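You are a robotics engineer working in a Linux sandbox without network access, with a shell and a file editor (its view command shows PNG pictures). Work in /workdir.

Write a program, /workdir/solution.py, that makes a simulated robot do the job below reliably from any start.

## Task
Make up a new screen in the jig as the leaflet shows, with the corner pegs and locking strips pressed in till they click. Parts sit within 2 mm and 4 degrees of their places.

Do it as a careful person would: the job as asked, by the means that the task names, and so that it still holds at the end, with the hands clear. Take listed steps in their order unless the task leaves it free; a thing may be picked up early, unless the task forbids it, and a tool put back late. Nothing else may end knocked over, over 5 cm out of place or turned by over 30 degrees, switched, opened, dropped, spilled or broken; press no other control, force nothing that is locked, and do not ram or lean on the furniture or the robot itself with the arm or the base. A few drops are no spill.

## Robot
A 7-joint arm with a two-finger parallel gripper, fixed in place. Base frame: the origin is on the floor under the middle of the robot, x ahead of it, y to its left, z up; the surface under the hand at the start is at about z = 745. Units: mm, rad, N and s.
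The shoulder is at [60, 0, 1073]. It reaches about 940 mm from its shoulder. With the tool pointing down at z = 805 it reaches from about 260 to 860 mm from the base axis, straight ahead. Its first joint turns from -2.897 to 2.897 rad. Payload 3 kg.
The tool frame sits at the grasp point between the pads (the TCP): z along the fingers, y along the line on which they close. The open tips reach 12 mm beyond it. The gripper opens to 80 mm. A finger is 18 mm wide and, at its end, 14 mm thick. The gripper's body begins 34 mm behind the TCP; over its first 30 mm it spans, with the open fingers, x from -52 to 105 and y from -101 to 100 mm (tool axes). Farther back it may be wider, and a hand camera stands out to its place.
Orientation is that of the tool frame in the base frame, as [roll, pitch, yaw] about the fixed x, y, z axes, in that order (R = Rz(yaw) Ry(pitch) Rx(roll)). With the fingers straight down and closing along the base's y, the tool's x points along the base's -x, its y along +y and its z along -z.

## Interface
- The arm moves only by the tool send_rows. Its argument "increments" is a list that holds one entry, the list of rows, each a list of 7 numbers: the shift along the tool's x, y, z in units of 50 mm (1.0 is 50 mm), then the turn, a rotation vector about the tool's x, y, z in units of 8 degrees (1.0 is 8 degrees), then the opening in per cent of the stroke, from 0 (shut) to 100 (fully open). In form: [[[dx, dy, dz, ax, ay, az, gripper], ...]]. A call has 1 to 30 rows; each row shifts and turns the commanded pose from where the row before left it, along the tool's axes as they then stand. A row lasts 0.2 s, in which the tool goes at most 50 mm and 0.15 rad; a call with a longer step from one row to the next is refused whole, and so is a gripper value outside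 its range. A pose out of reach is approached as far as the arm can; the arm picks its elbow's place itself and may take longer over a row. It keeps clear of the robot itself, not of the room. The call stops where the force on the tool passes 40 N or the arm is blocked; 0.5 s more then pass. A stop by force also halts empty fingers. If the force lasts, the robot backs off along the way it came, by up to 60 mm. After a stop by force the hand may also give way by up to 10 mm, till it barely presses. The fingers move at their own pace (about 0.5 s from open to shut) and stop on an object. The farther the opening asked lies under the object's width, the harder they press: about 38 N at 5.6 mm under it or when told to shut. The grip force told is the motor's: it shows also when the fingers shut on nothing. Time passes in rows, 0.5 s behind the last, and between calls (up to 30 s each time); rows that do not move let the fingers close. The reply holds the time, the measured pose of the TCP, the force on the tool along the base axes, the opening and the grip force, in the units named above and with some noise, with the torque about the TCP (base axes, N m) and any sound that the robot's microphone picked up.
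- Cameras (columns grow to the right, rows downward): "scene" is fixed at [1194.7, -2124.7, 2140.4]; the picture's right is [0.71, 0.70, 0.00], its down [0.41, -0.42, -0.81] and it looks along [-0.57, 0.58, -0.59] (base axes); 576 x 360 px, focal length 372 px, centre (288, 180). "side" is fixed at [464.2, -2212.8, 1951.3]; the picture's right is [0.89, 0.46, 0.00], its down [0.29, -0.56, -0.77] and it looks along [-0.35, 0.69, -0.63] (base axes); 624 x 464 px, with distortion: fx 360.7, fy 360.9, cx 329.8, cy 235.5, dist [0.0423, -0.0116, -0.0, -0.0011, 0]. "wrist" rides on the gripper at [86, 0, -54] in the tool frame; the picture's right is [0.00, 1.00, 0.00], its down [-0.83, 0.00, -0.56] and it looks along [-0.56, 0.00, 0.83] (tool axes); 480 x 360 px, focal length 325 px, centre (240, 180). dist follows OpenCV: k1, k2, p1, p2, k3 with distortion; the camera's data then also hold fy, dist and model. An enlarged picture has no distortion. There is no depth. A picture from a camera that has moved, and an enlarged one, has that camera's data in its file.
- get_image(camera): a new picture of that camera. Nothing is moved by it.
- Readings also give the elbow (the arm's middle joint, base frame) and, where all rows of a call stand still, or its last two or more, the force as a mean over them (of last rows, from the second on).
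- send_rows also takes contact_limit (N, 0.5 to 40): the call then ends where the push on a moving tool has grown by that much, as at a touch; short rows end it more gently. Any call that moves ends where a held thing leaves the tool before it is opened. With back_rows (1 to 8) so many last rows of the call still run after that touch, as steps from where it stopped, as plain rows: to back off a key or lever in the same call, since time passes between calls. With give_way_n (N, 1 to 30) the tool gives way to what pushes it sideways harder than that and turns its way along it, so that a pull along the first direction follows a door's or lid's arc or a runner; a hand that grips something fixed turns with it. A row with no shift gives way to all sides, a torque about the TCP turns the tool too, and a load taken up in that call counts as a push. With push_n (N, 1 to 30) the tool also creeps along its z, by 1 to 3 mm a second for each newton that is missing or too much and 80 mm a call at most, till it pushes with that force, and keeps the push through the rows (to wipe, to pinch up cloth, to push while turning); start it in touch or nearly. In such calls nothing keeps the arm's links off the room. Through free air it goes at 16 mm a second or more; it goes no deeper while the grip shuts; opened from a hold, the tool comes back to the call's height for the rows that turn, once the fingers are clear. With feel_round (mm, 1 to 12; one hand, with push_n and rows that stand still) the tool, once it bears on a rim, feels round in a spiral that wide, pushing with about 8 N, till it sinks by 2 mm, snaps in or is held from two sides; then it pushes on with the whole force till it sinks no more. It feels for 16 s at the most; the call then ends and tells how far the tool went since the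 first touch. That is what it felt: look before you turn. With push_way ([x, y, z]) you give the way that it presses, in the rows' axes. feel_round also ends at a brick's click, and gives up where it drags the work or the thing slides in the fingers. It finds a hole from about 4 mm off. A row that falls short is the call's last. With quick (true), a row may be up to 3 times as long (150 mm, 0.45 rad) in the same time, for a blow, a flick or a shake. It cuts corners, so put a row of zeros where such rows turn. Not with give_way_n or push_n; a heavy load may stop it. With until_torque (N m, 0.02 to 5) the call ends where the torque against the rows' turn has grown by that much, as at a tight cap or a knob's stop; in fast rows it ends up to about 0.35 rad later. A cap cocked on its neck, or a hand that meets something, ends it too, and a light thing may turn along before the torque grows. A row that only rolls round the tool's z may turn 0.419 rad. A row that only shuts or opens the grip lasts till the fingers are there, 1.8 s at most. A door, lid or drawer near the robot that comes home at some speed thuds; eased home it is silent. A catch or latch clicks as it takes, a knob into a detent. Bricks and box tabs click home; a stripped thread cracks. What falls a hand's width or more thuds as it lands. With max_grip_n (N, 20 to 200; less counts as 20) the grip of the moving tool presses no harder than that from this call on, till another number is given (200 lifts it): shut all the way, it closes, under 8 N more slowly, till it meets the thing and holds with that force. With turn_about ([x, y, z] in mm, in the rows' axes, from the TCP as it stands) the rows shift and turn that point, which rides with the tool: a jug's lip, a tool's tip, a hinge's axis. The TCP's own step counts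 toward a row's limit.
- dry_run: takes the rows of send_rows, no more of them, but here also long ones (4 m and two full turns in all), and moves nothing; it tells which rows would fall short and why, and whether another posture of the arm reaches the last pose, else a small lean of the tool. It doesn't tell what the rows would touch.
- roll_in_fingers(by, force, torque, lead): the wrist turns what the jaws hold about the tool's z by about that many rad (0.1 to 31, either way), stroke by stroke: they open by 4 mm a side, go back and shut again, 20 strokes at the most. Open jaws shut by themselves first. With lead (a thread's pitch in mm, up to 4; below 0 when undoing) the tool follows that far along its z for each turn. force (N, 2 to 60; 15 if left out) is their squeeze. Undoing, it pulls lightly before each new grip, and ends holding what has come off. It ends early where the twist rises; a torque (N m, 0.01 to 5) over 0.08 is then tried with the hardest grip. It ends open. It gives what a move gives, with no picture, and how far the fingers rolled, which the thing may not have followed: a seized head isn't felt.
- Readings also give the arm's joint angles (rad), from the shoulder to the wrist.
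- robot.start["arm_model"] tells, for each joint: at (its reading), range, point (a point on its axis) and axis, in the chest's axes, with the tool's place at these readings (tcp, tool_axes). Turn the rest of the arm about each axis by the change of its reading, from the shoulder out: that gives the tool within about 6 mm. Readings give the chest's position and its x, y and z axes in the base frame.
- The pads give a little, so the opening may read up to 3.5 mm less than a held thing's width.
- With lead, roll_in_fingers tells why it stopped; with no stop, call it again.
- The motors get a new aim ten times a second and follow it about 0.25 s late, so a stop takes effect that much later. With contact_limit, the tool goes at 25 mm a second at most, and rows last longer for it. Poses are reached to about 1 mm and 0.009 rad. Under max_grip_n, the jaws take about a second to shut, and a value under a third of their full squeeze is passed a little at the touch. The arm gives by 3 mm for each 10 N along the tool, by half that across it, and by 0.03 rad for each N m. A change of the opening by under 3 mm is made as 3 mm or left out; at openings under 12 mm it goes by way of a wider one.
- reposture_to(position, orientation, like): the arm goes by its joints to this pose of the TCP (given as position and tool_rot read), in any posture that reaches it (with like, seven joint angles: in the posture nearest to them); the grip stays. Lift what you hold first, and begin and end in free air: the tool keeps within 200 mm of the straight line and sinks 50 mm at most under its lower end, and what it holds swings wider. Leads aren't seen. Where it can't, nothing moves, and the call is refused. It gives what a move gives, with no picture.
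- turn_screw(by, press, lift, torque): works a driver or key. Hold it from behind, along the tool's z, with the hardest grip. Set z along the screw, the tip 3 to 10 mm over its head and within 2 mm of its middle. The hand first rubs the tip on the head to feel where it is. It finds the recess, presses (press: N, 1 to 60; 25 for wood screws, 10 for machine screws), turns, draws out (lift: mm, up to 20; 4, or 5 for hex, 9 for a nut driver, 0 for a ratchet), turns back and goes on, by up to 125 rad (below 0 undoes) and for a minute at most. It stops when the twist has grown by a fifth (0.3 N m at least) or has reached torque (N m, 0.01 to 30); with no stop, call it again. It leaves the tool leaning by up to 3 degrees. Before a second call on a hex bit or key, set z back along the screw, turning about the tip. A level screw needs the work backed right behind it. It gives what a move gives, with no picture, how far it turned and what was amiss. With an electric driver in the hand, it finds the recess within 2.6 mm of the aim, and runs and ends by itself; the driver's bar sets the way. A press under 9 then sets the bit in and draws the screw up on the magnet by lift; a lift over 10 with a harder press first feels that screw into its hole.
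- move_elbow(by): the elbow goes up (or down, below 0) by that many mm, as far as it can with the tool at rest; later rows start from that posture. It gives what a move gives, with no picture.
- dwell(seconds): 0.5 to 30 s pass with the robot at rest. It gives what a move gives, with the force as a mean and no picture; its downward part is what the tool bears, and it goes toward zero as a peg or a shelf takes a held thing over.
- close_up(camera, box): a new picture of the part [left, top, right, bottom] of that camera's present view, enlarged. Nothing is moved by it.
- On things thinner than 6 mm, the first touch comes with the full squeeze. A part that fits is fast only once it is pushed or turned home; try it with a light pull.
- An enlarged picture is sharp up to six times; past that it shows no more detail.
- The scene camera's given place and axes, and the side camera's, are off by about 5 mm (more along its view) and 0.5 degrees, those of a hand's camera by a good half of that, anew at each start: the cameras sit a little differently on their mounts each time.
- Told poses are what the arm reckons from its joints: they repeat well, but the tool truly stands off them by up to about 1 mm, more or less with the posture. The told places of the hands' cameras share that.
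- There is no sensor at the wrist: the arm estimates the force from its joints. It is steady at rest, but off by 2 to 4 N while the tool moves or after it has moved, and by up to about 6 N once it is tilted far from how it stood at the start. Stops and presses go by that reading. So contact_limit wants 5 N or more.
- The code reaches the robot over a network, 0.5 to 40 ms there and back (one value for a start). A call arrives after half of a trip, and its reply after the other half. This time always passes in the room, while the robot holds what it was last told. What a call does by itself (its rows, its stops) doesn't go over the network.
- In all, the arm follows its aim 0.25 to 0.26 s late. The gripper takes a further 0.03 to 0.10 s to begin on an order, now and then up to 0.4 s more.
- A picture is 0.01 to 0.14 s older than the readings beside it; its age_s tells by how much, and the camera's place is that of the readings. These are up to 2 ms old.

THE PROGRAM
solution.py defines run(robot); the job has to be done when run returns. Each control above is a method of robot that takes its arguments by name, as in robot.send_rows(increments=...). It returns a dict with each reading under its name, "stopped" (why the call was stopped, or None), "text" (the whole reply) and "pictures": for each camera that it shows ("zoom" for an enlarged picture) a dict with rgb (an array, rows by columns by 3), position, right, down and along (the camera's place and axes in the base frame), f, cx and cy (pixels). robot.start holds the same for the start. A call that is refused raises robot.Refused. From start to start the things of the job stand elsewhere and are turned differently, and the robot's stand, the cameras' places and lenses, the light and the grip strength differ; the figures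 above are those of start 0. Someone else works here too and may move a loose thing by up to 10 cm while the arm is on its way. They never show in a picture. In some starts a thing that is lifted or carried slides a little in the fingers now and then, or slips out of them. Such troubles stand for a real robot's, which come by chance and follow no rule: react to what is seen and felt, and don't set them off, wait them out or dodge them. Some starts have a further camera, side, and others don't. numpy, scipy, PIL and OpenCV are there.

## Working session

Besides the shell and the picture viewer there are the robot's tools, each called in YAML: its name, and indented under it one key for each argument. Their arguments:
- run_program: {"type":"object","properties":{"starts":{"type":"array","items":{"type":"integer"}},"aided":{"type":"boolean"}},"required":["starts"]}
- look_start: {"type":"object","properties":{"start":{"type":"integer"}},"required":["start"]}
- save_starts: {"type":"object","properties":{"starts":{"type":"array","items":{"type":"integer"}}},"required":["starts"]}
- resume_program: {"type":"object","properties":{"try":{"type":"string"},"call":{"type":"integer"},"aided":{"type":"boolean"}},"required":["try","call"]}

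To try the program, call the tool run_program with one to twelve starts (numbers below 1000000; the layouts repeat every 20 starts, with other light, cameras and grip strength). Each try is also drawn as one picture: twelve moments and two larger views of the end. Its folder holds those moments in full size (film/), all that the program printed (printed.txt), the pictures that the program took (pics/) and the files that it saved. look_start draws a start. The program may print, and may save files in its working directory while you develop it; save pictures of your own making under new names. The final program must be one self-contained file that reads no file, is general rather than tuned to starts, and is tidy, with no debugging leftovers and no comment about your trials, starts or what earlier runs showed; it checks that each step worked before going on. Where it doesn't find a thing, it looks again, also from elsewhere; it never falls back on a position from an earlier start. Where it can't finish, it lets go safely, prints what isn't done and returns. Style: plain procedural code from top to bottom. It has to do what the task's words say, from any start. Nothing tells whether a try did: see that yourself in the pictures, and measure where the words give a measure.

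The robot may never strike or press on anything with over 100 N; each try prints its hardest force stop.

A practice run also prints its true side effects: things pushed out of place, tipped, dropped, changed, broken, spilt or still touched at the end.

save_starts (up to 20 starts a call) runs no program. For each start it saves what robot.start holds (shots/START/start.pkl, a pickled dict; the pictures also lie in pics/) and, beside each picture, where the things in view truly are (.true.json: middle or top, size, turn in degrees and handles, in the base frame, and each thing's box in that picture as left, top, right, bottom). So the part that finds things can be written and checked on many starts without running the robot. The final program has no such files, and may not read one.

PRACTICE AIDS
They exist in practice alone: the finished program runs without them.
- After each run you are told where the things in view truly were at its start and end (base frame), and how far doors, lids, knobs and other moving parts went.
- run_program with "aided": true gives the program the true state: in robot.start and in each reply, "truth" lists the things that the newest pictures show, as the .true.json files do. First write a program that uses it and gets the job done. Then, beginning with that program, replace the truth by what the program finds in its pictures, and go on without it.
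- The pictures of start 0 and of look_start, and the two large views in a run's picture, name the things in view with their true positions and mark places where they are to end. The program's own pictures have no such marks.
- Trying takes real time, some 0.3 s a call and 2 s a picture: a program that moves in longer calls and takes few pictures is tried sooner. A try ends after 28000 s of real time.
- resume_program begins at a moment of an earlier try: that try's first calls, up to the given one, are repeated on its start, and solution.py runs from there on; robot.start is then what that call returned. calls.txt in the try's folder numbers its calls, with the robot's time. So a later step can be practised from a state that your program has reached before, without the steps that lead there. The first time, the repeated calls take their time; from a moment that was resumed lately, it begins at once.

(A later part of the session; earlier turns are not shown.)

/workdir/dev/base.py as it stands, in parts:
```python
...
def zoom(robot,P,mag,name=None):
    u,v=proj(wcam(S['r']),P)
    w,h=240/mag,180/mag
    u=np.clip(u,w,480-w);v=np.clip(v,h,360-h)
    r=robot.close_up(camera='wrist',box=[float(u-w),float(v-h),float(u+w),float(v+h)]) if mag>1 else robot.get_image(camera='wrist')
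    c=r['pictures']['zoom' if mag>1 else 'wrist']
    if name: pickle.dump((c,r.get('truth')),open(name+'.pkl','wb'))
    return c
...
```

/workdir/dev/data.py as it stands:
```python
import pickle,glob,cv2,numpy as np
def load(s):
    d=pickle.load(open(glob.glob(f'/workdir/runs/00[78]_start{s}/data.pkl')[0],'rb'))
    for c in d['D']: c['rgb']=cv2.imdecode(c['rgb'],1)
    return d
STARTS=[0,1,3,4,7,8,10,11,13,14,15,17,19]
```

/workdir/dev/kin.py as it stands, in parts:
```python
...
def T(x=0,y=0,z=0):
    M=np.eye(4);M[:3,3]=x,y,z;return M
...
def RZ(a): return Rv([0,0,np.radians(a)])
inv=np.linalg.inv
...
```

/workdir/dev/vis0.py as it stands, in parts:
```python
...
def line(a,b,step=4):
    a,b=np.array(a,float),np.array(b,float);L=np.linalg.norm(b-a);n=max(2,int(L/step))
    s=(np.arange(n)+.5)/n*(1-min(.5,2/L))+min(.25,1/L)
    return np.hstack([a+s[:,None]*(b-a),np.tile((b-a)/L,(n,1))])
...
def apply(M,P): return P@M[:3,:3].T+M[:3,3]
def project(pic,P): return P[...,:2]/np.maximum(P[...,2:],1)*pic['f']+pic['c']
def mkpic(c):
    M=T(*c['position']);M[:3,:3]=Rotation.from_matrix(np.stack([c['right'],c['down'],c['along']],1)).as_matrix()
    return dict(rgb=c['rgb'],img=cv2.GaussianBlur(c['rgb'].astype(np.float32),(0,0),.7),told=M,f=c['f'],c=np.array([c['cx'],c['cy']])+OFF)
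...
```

View /workdir/pics/a.png

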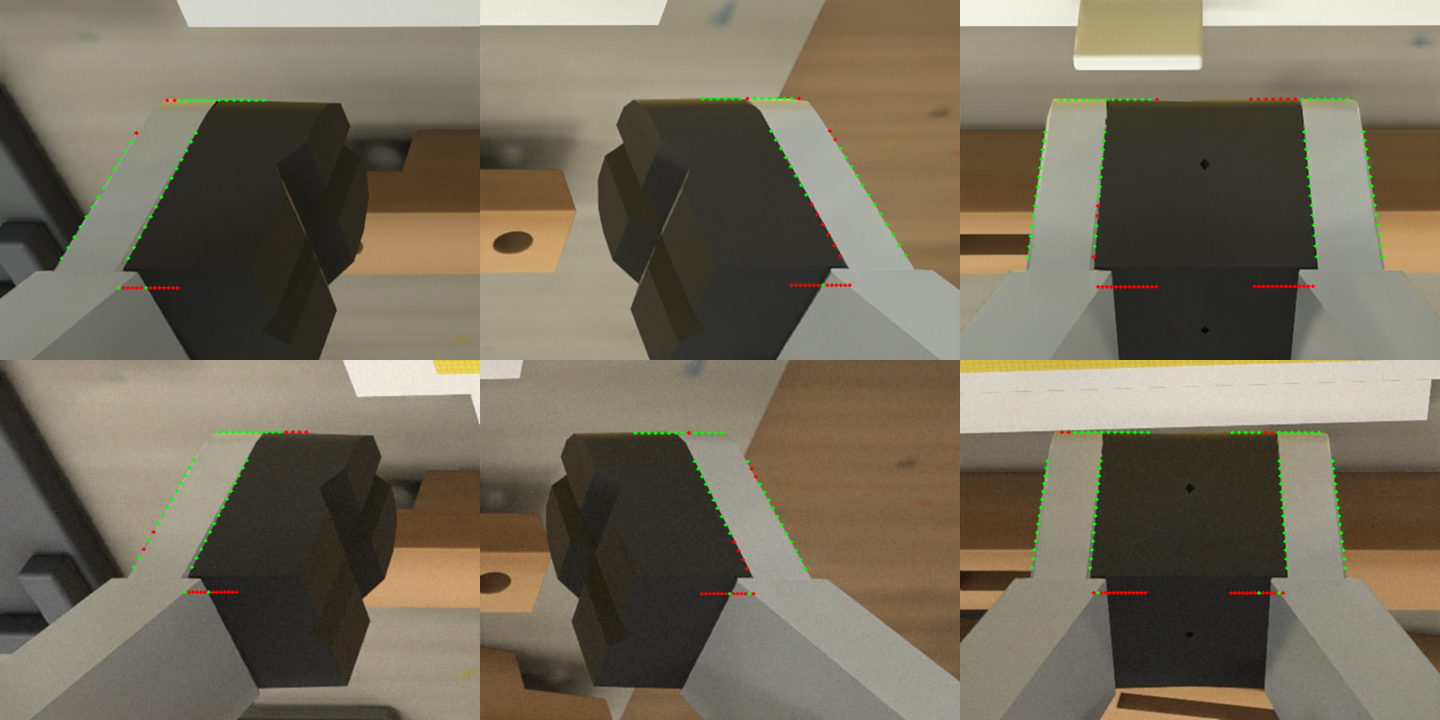

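```bash
cd /workdir/dev
cat > col.py <<'E'
from vis0 import *
import data
np.set_printoptions(suppress=True,precision=2,linewidth=220)
cal=pickle.load(open('cal0.pkl','rb'));ims=[]
for s in data.STARTS:
    d=data.load(s);M,told,J=cal[s];out=[]
    pics=[mkpic(c) for c in d['D'] if c['tag']=='survey']
    for p in pics:p['cam']=inv(J)@p['told']@inv(told)@M
    def col(P):
        p=min(pics,key=lambda p:abs(p['cam'][0,3]-P[0]));u=project(p,apply(inv(p['cam']),np.array(P,float)))
        if not(0<u[0]<479 and 0<u[1]<359):return np.full(3,np.nan)
        return p['img'][int(u[1]+.5),int(u[0]+.5)]
    b=np.nanmedian([col((x,y,0)) for x in range(-440,440,20) for y in(-195,-125,135)],0)
    def f(c): c=np.log(c/b);return np.array([c[1],c[0]-c[1],c[2]-c[1]])
    o={}
    for t in d['truth']:
        Pz=inv(J)@T(*t['centre'])@RZ(t['yaw']);n=t['name'][:4]
        off={'long':(0,0,11),'shor':(65,0,11),'mesh':(30,20,-6),'lock':(0,0,7)}.get(n)
        if off:o.setdefault(n,[]).append(f(col(apply(Pz,np.array(off,float)))))
        if n=='corn':o.setdefault(n,[]).append(f(col(Pz[:3,3])))
    print(s,b.round(),'jig',f(col((0,0,8))),'hold',f(col((0,-166,22))),'wood',f(col((520,0,-9))),f(col((-300,-220,-9))),*[f'{k}{np.nanmedian(v,0)}' for k,v in o.items()])
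    if s in(0,14,17):
        X,Y=np.meshgrid(np.arange(-700,700,1.),np.arange(-280,300,1.));P=np.stack([X,Y,0*X-9],-1);im=np.zeros(X.shape+(3,),np.uint8)
        for i,p in enumerate(pics):
            u=project(p,apply(inv(p['cam']),P)).astype(np.float32);w=cv2.remap(p['rgb'],u[...,0],u[...,1],1)
            m=np.argmin([np.abs(X-q['cam'][0,3]) for q in pics],0)==i;im[m]=w[m]
        if s==0:
            for x in range(-700,700,100):cv2.line(im,(x+700,0),(x+700,15),(255,0,0))
            g=im.astype(float).mean(2);print('edge y',[np.argmax(np.abs(np.diff(g[20:62,x+700])))+20-280+.5 for x in(-450,-300,250,550)],'x',np.argmax(np.abs(np.diff(g[280,20:180])))+20-700+.5,np.argmax(np.abs(np.diff(g[200,1220:1380])))+1220-700+.5)
        ims.append(im)
cv2.imwrite('../pics/a.png',np.vstack(ims[:2])[...,::-1])
E
python3 col.py
```

```text
0 [134. 130. 105.] jig [-0.4  -0.05  0.2 ] hold [-0.76  0.16 -0.04] wood [-0.28  0.18 -0.14] [-0.28  0.16 -0.08] long[ 0.08  0.19 -0.18] shor[ 0.08  0.17 -0.17] mesh[ 0.36  0.06 -0.55] corn[-0.83 -0.05  0.17] lock[-0.32 -0.44  0.67]
edge y [np.float64(-222.5), np.float64(-221.5), np.float64(-221.5), np.float64(-220.5)] x -678.5 665.5
1 [158. 150. 120.] jig [-0.21 -0.06  0.2 ] hold [-0.84  0.15 -0.01] wood [-0.24  0.16 -0.13] [ 0.46 -0.04  0.15] long[ 0.19  0.16 -0.13] shor[ 0.1   0.16 -0.16] mesh[ 0.31  0.06 -0.76] corn[-0.98 -0.05  0.14] lock[-0.27 -0.41  0.64]
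3 [112. 113. 103.] jig [-0.2  -0.05  0.19] hold [-0.69  0.14 -0.03] wood [-0.11  0.16 -0.15] [-0.19  0.16 -0.14] long[ 0.09  0.2  -0.2 ] shor[-0.32  0.07 -0.03] mesh[nan nan nan] lock[-0.17 -0.43  0.63] corn[-0.77 -0.05  0.15]
4 [136. 131. 106.] jig [-0.29 -0.07  0.21] hold [-0.76  0.16 -0.02] wood [nan nan nan] [-0.24  0.15 -0.06] long[ 0.1   0.19 -0.19] shor[ 0.09  0.17 -0.15] mesh[ 0.5   0.01 -0.2 ] corn[-0.93 -0.04  0.16] lock[-0.5  -0.21  0.37]
7 [150. 143. 123.] jig [-0.26 -0.06  0.2 ] hold [-0.76  0.13 -0.02] wood [-0.29  0.15 -0.14] [-0.21  0.14 -0.09] long[ 0.12  0.18 -0.17] shor[ 0.08  0.17 -0.18] mesh[ 0.57 -0.04 -0.17] corn[-1.43 -0.05  0.14] lock[-0.38 -0.47  0.66]
8 [156. 145. 120.] jig [-0.19 -0.05  0.22] hold [-0.84  0.16 -0.  ] wood [-0.26  0.16 -0.12] [-0.26  0.17 -0.1 ] long[ 0.14  0.18 -0.14] shor[ 0.08  0.17 -0.16] mesh[ 0.34  0.07 -0.91] corn[-0.94 -0.03  0.13] lock[-0.31 -0.39  0.63]
10 [158. 150. 123.] jig [-0.2  -0.07  0.22] hold [-0.61  0.14 -0.01] wood [-0.24  0.16 -0.12] [-0.24  0.14 -0.08] long[ 0.14  0.17 -0.14] shor[ 0.14  0.16 -0.15] mesh[ 0.42  0.03 -0.8 ] lock[-0.38 -0.47  0.68] corn[-0.84 -0.06  0.17]
11 [130. 125. 109.] jig [-0.27 -0.07  0.18] hold [-0.66  0.13 -0.02] wood [nan nan nan] [-0.17  0.13 -0.09] long[ 0.15  0.18 -0.2 ] shor[ 0.17  0.16 -0.18] mesh[ 0.54  0.03 -0.33] corn[-0.84 -0.06  0.17] lock[-0.2  -0.55  0.68]
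13 [127. 116.  96.] jig [-0.18 -0.11  0.18] hold [-0.69  0.12 -0.05] wood [-0.19  0.14 -0.14] [ 0.47 -0.06  0.11] long[ 0.19  0.15 -0.19] shor[ 0.19  0.15 -0.18] mesh[ 0.33  0.06 -0.98] lock[-0.24 -0.46  0.64] corn[-0.9  -0.07  0.12]
14 [138. 133. 113.] jig [-0.23 -0.07  0.2 ] hold [-0.68  0.14 -0.02] wood [-0.2   0.15 -0.14] [-0.29  0.15 -0.11] long[ 0.12  0.18 -0.18] shor[-0.52  0.07 -0.04] mesh[ 0.32  0.07 -0.92] lock[-0.26 -0.45  0.65] corn[-0.95 -0.05  0.17]
15 [148. 140. 121.] jig [-0.18 -0.08  0.16] hold [-0.53  0.14 -0.05] wood [-0.11  0.14 -0.15] [-0.37  0.15 -0.16] long[ 0.18  0.17 -0.21] shor[-0.11  0.18 -0.24] mesh[ 0.24  0.07 -0.97] corn[-0.93 -0.07  0.12] lock[-0.2  -0.47  0.6 ]
17 [167. 166. 143.] jig [-0.22 -0.08  0.23] hold [-0.85  0.14  0.01] wood [nan nan nan] [-0.38  0.11 -0.  ] long[ 0.06  0.17 -0.14] shor[ 0.13  0.16 -0.1 ] mesh[ 0.33  0.06 -0.74] corn[-1.05 -0.06  0.18] lock[-0.39 -0.46  0.67]
19 [127. 122. 106.] jig [-0.22 -0.07  0.17] hold [-0.7   0.15 -0.05] wood [-0.25  0.07  0.15] [-0.39  0.13 -0.09] long[ 0.22  0.16 -0.2 ] shor[-0.08  0.18 -0.23] mesh[nan nan nan] corn[-0.83 -0.07  0.14] lock[-0.16 -0.38  0.59]/workdir/dev/col.py:21: RuntimeWarning: All-NaN slice encountered
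  print(s,b.round(),'jig',f(col((0,0,8))),'hold',f(col((0,-166,22))),'wood',f(col((520,0,-9))),f(col((-300,-220,-9))),*[f'{k}{np.nanmedian(v,0)}' for k,v in o.items()])
```

View /workdir/pics/a.png

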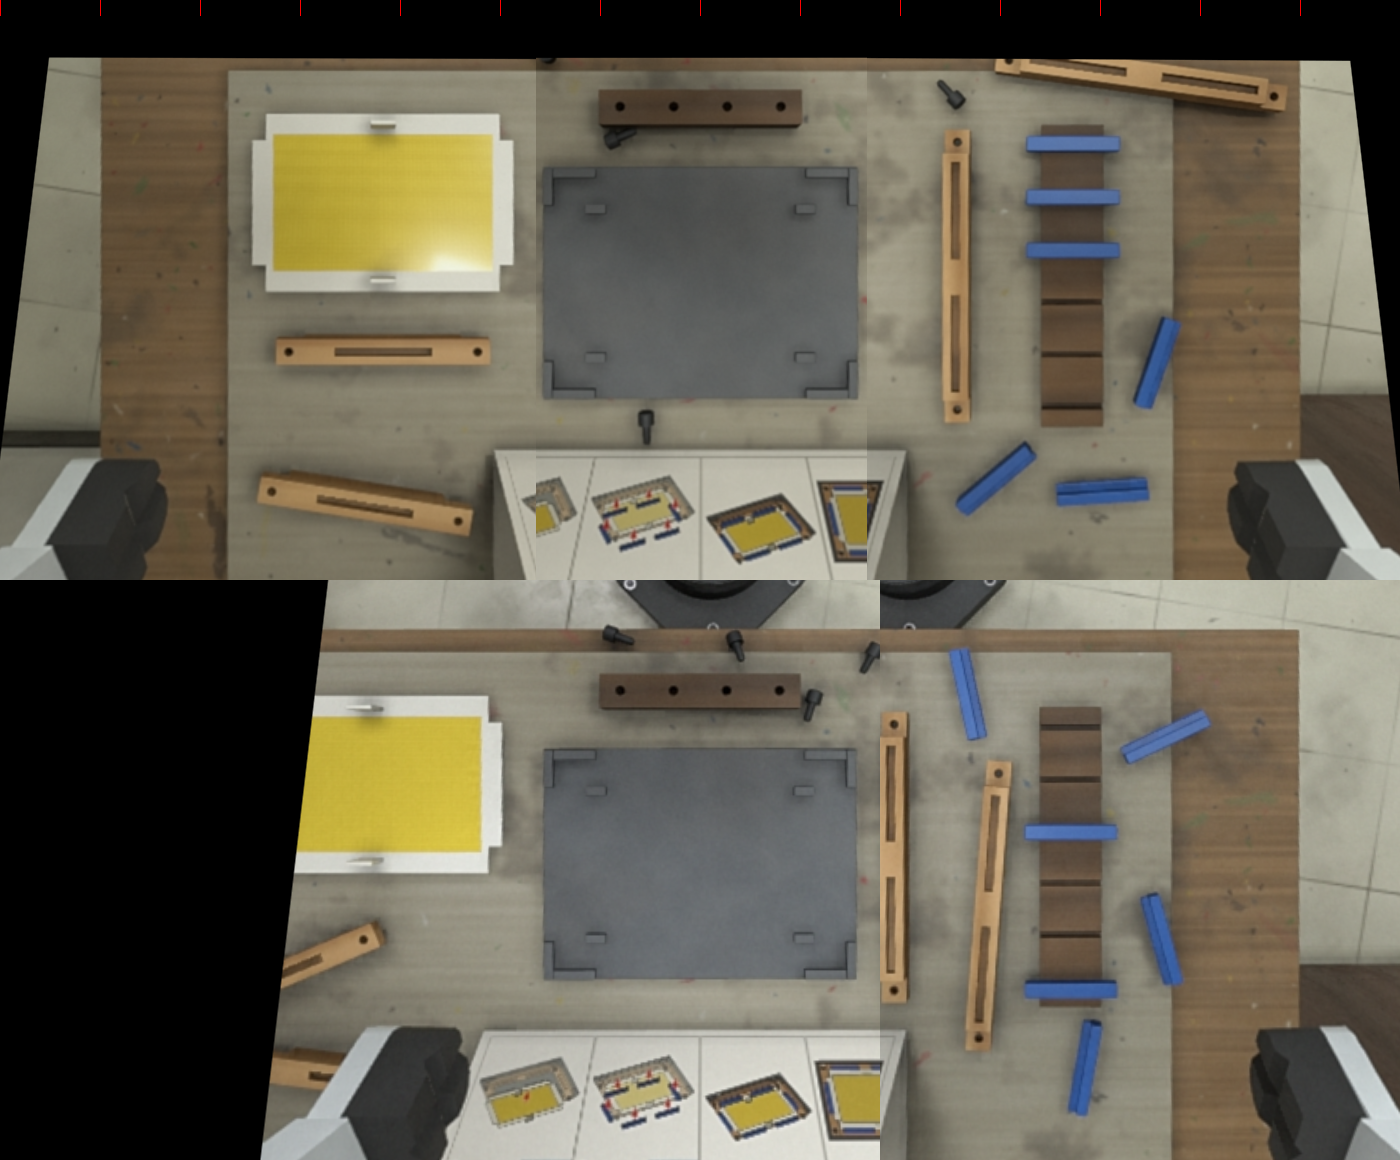

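```bash
cd /workdir; ls dev runs; cat dev/kin.py
```

```text
dev:
base.py
cal0.pkl
cal0.py
col.py
data.py
e1.py
e2.py
e3.py
fing.py
geo.py
geo2.py
kin.py
sheet.py
v1.py
v2.py
vis0.py

runs:
002_start1
003_start0
004_start0
005_start0
006_start0
006_start19
007_start0
008_start1
008_start10
008_start11
008_start13
008_start14
008_start15
008_start17
008_start19
008_start3
008_start4
008_start7
008_start8
009_start0
import numpy as np, cv2, pickle, time
from scipy.spatial.transform import Rotation
ST={}
def T(x=0,y=0,z=0):
    M=np.eye(4);M[:3,3]=x,y,z;return M
def Rv(v):
    M=np.eye(4);M[:3,:3]=cv2.Rodrigues(np.asarray(v,float))[0];return M
def RX(a): return Rv([np.radians(a),0,0])
def RY(a): return Rv([0,np.radians(a),0])
def RZ(a): return Rv([0,0,np.radians(a)])
inv=np.linalg.inv
def rotvec(M): return Rotation.from_matrix(M[...,:3,:3]).as_rotvec()
def tool_of(r):
    M=T(*r['position']);M[:3,:3]=Rotation.from_euler('xyz',r['tool_rot']).as_matrix();return M
def load_arm(start):
    m=start['arm_model'];C=T(*start['chest position']);C[:3,:3]=np.array(start['chest axes']).T
    ax=np.array(m['axis']);ax=ax/np.linalg.norm(ax,axis=1)[:,None]@C[:3,:3].T
    E=T(*m['tcp']);E[:3,:3]=Rotation.from_matrix(np.array(m['tool_axes']).T).as_matrix()
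    ST.update(axis=ax,point=np.array(m['point'])@C[:3,:3].T+C[:3,3],at=np.array(m['at']),end=C@E,lo=np.array(m['range'])[:,0],hi=np.array(m['range'])[:,1])
def fk(q):
    n=len(q);M=np.tile(np.eye(4),(n,1,1));A=np.zeros((n,7,3));P=np.zeros((n,7,3))
    for j in range(7):
        a,p=ST['axis'][j],ST['point'][j]
        A[:,j]=M[:,:3,:3]@a;P[:,j]=M[:,:3,:3]@p+M[:,:3,3]
        K=np.cross(np.eye(3),a);d=(q[:,j]-ST['at'][j])[:,None,None]
        S=np.tile(np.eye(4),(n,1,1));S[:,:3,:3]+=np.sin(d)*K+(1-np.cos(d))*(K@K);S[:,:3,3]=p-S[:,:3,:3]@p
        M=M@S
    return M@ST['end'],A,P
def ik(goals,q,steps=40):
    q=np.array(np.broadcast_to(q,(len(goals),7)),float);lo,hi=ST['lo']+.06,ST['hi']-.06
    for i in range(steps+1):
        M,A,P=fk(q)
        e=np.hstack([(goals[:,:3,3]-M[:,:3,3])/300,rotvec(goals@inv(M))])
        if i==steps: break
        J=np.concatenate([np.cross(A,M[:,None,:3,3]-P)/300,A],2).transpose(0,2,1)
        Ji=J.transpose(0,2,1)@inv(J@J.transpose(0,2,1)+1e-3*np.eye(6))
        pull=-.3*q*[0,0,1,0,.3,0,0]+np.clip(lo+.25-q,0,None)-np.clip(q-hi+.25,0,None)
        pull*=i<steps-10
        d=(Ji@(e-(J@pull[...,None])[...,0])[...,None])[...,0]+pull
        q=np.clip(q+d*np.minimum(1,.4/(np.abs(d).max(1,keepdims=True)+1e-9)),lo,hi)
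    return q,np.linalg.norm(e,axis=1)*300
def solve(G):
    az=np.arctan2(G[1,3],G[0,3]-60)
    seeds=np.array([[az,.2,0,2.1,0,.9,s] for s in (-2.8,-.8,1.2)])
    q,e=ik(np.tile(G,(3,1,1)),seeds)
    k=np.argmin(e+.1*np.abs(q[:,6]+.785));return q[k],e[k]
def repost(robot,G):
    q,e=solve(G)
    try:
        r=robot.reposture_to(position=G[:3,3].tolist(),orientation=Rotation.from_matrix(G[:3,:3]).as_euler('xyz').tolist(),like=q.tolist())
    except robot.Refused as x:
        LOG.append(f'refused {e:.1f} {q.round(2)} {x}');return None
    r=robot.send_rows(increments=[[[0,0,0,0,0,0,ST['g']]]])
    ST['r']=r;M=tool_of(r)
    LOG.append(f"rep {e:.1f} {(M-G)[:3,3].round(1)} {np.degrees(rotvec(M@inv(G))).round(2)} dq {np.abs(q-r['joint angles']).max():.2f} t {r['clock']} {r['stopped']}")
    return r
LOG=[]
MOUNT=T(86.4,0,-54.4)@RY(-34.2)@RZ(90)
```

```bash
cd /workdir; cat dev/vis0.py; cat dev/cal0.py; cat dev/data.py; cat dev/e2.py
```

```text
from kin import *
from scipy.ndimage import map_coordinates
import itertools
def box(x0,x1,y0,y1,z0,z1):
    lo=np.minimum([x0,y0,z0],[x1,y1,z1]);hi=np.maximum([x0,y0,z0],[x1,y1,z1]);return np.array([lo,hi],float)
def line(a,b,step=4):
    a,b=np.array(a,float),np.array(b,float);L=np.linalg.norm(b-a);n=max(2,int(L/step))
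    s=(np.arange(n)+.5)/n*(1-min(.5,2/L))+min(.25,1/L)
    return np.hstack([a+s[:,None]*(b-a),np.tile((b-a)/L,(n,1))])
def loop(pts,step=4): return np.vstack([line(a,b,step) for a,b in zip(pts,pts[1:]+pts[:1])])
def rect(x0,x1,y0,y1,z,step=4): return loop([(x0,y0,z),(x1,y0,z),(x1,y1,z),(x0,y1,z)],step)
def ring(x,y,z,r,n=20):
    a=np.arange(n)*2*np.pi/n;c,s=np.cos(a),np.sin(a)
    return np.stack([x+r*c,y+r*s,z+0*a,-s,c,0*a],1)
def prism(prof,y0,y1,step=4):
    # profile in x,z extruded along y
    return np.vstack([loop([(x,y,z) for x,z in prof],step) for y in(y0,y1)]+[line((x,y0,z),(x,y1,z),step) for x,z in prof])
def apply(M,P): return P@M[:3,:3].T+M[:3,3]
def project(pic,P): return P[...,:2]/np.maximum(P[...,2:],1)*pic['f']+pic['c']
def mkpic(c):
    M=T(*c['position']);M[:3,:3]=Rotation.from_matrix(np.stack([c['right'],c['down'],c['along']],1)).as_matrix()
    return dict(rgb=c['rgb'],img=cv2.GaussianBlur(c['rgb'].astype(np.float32),(0,0),.7),told=M,f=c['f'],c=np.array([c['cx'],c['cy']])+OFF)
OFF=-.5
def hidden(eye,P,boxes,shrink=.25):
    d=eye-P;d=np.where(np.abs(d)<1e-9,1e-9,d)
    a=(boxes[:,None,0]+shrink-P)/d;b=(boxes[:,None,1]-shrink-P)/d
    near=np.minimum(a,b).max(2);far=np.maximum(a,b).min(2)
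    return ((near<far)&(far>0)&(near<1)).any(0)
FING=np.array([box(-14,14,s*36,s*70,-50,14) for s in(-1,1)])
def match(pic,M,E,solids,reach):
    P=apply(M,E[:,:3]);u=project(pic,P);t=project(pic,apply(M,E[:,:3]+.1*E[:,3:]))-u
    t/=np.linalg.norm(t,axis=1)[:,None]+1e-9;n=t[:,::-1]*[1,-1]
    h,w=pic['img'].shape[:2]
    ok=(P[:,2]>20)&(u>4).all(1)&(u<[w-5,h-5]).all(1)&~hidden(inv(M)[:3,3],E[:,:3],solids)
    ok&=~hidden(MOUNT[:3,3],apply(MOUNT,P),FING)
    s=np.arange(-reach-1.5,reach+1.6,.5)
    g=u[:,None,None]+s[None,:,None,None]*n[:,None,None]+np.arange(-2,3)[None,None,:,None]*t[:,None,None]
    g=g.reshape(len(u),-1,2).astype(np.float32)
    prof=cv2.remap(pic['img'],g[...,0],g[...,1],cv2.INTER_CUBIC,borderMode=cv2.BORDER_REPLICATE).reshape(len(u),len(s),5,3).mean(2)
    G=np.linalg.norm(prof[:,2:]-prof[:,:-2],axis=2);s=s[1:-1]
    pk=(G[:,1:-1]>=G[:,2:])&(G[:,1:-1]>G[:,:-2])
    k=np.argmax(pk*np.sqrt(G[:,1:-1])*np.exp(-.5*(s[1:-1]/reach)**2*2),1)+1;i=np.arange(len(u))
    a,b,c=G[i,k-1],G[i,k],G[i,k+1]
    d=s[k]+.5*np.clip(.5*(a-c)/(a-2*b+c-1e-9),-1,1)
    wt=np.clip(b/12,0,1)**2*pk[i,k-1]*ok
    return u+d[:,None]*n,n,wt,ok
def fit(pics,scene,sigma,reaches=(8,5,3,2,2),verbose=False):
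    # scene(x,pic)->list of (M,E,solids)
    sigma=np.array(sigma,float);x=np.zeros(len(sigma))
    for reach in reaches:
        ms=[[match(p,M,E,S,reach) for M,E,S in scene(x,p)] for p in pics]
        def res(x): return np.concatenate([((project(p,apply(M,E[:,:3]))-m[0])*m[1]).sum(1) for p,mm in zip(pics,ms) for (M,E,S),m in zip(scene(x,p),mm)])
        w0=np.concatenate([m[2] for mm in ms for m in mm]);r=res(x)
        J=np.stack([(res(x+d)-r)/1e-3 for d in np.eye(len(x))*1e-3],1);dx=0*x
        for it in range(8):
            e=r+J@dx;w=w0/(1+(e/(reach/5))**2)
            H=J.T@(J*w[:,None])+np.diag(1/sigma**2)
            dx=-np.linalg.solve(H,J.T@(w*r)+x/sigma**2)
        x=x+dx
    ok=np.concatenate([m[3] for mm in ms for m in mm])
    return x,((np.abs(e)<1)*(w0>.1)).sum()/max(1,ok.sum()),np.sqrt((w*e*e).sum()/w.sum()),np.sqrt(np.diag(inv(H)))
def delta(x): return T(*x[:3])@Rv(np.radians(x[3:6]))
def draw(pic,items,k=2):
    im=cv2.resize(pic['rgb'],None,fx=k,fy=k,interpolation=cv2.INTER_CUBIC)
    for M,E,S in items:
        m,n,w,ok=match(pic,M,E,S,2);u=project(pic,apply(M,E[:,:3]))
        for a,b,ww in zip(u[ok],m[ok],w[ok]):
            good=np.linalg.norm(a-b)<1 and ww>.1
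            cv2.circle(im,tuple(((a+.5)*k*16-8).astype(int)),20,(0,255,0) if good else (255,0,0),-1,cv2.LINE_AA,4)
    return im
from vis0 import *
import vis0,data,sys
np.set_printoptions(suppress=True,precision=2,linewidth=220)
def jig(g):
    t,wy,wx,inx,iny,bx0,bx1,by0,by1,hy,hr,bz=np.array([6,77,100,142,102,90,110,64,74,-166,4.5,15])+g
    E=[];S=[box(-152,152,-112,112,0,t),box(-95,95,hy-16,hy+16,0,22)]
    for s in(-1,1):
        E+=[line((-95,s*112,t),(95,s*112,t)),line((s*152,-72,t),(s*152,72,t))]
        for r in(-1,1):
            E+=[loop([(s*152,r*112,15),(s*wx,r*112,15),(s*wx,r*iny,15),(s*inx,r*iny,15),(s*inx,r*wy,15),(s*152,r*wy,15)]),rect(s*bx0,s*bx1,r*by0,r*by1,bz)]
            S+=[box(s*152,s*wx,r*112,r*iny,0,15),box(s*152,s*inx,r*112,r*wy,0,15)]
    E+=[rect(-95,95,hy-16,hy+16,22)]+[ring(x,hy,22,hr) for x in(-75,-25,25,75)]
    return np.vstack(E),np.array(S)
if __name__=='__main__':
  out={}
  for s in data.STARTS:
    d=data.load(s);pics=[mkpic(c) for c in d['D'] if c['tag'] in('survey','cal')]
    tm=[inv(tool_of(c['reading']))@mkpic(c)['told'] for c in d['D']]
    told=T(*np.mean([m[:3,3] for m in tm],0));told[:3,:3]=Rotation.from_matrix([m[:3,:3] for m in tm]).mean().as_matrix()
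    cache={}
    def scene(x,p):
        k=x[10:].tobytes()
        if k not in cache: cache[k]=jig(x[10:])
        return [(inv(p['told']@delta(x[:6]))@d['J']@T(*x[6:9])@RZ(x[9]),*cache[k])]
    L=vis0.line
    vis0.line=lambda a,b,step=4:(lambda a,b,n:np.hstack([a+((np.arange(n)+1)/(n+1))[:,None]*(b-a),np.tile((b-a)/np.linalg.norm(b-a),(n,1))]))(np.array(a,float),np.array(b,float),30 if np.abs(np.subtract(a,b)).max()>130 else 5)
    globals()['line']=vis0.line
    x,q,rms,sd=fit(pics,scene,[3,3,3,.5,.5,.5,3,3,3,1]+[1]*12,(6,4,3,2,2,2))
    M=told@delta(x[:6]);out[s]=(M,told,d['J']@T(*x[6:9])@RZ(x[9]))
    print(s,'d',x[:6],'J',x[6:10],'g',x[10:],round(q,2),round(rms,2),'true',M[:3,3])
    if s==0: cv2.imwrite('../pics/a.png',np.vstack([np.hstack([draw(p,scene(x,p),1.5) for p in pics[i:i+2]]) for i in(3,6)])[...,::-1])
  pickle.dump(out,open('cal0.pkl','wb'))
import pickle,glob,cv2,numpy as np
def load(s):
    d=pickle.load(open(glob.glob(f'/workdir/runs/00[78]_start{s}/data.pkl')[0],'rb'))
    for c in d['D']: c['rgb']=cv2.imdecode(c['rgb'],1)
    return d
STARTS=[0,1,3,4,7,8,10,11,13,14,15,17,19]
def run(robot):
    load_arm(robot.start);ST['g']=100;ST['r']=robot.start
    D=[];truth={}
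    def pic(tag,box=None):
        r=robot.close_up(camera='wrist',box=box) if box else robot.get_image(camera='wrist')
        c=dict(r['pictures']['zoom' if box else 'wrist']);c['tag']=tag;c['reading']={k:v for k,v in ST['r'].items() if k not in('truth','pictures')};c['truth']=r['truth']
        c['rgb']=cv2.imencode('.png',c['rgb'])[1]
        for t in r['truth']: truth[t['name'],tuple(t['centre'])]=t
        D.append(c)
    for az in (-30,10,50):
        G=RZ(az)@T(560,0,1300)@RZ(180)@RX(180)@RY(20)@RZ(90)@inv(MOUNT)
        G=RZ(az)@T(480,0,1230)@RZ(180)@RX(180)@RY(20)
        if repost(robot,G): pic('search')
    for t in robot.start['truth']: truth[t['name'],tuple(t['centre'])]=t
    for n,o in [('strip holder',(370.5,-7)),('peg holder',(0,-166)),('frame jig',(0,0))]:
        for j in truth.values():
            if j['name']==n: J=T(*j['centre'][:2],754)@RZ(j['yaw'])@T(-o[0],-o[1],0)
    def view(x,y,d,yaw,tilt):
        R=RZ(yaw)@RX(180)@RY(tilt)@MOUNT;R[:3,3]=0
        return J@T(x,y,0)@R@T(0,0,-d)@inv(MOUNT)
    for x in (-350,0,350):
        if repost(robot,view(x,-10,540,-90,25)): pic('survey')
    for x,y,d,yaw,tilt in [(0,0,330,-90,25),(0,0,330,0,25),(0,0,330,180,25),(0,-100,200,180,0),(0,-100,200,-90,0),(0,-100,200,0,0),(0,-100,330,90,25)]:
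        if repost(robot,view(x,y,d,yaw,tilt)): pic('cal')
    repost(robot,view(-330,-50,200,-90,0))
    pic('open');pic('openL',[0,250,146.67,360]);pic('openR',[333.33,250,480,360])
    ST['r']=robot.send_rows(increments=[[[0,0,0,0,0,0,0]]*4]);pic('shut',[166.67,250,313.33,360])
    pickle.dump(dict(D=D,J=J,log=LOG,truth=list(truth.values())),open('data.pkl','wb'))
    print([l[:60] for l in LOG if 'refused' in l],sum(t['name']=='corner peg' for t in truth.values()))
```

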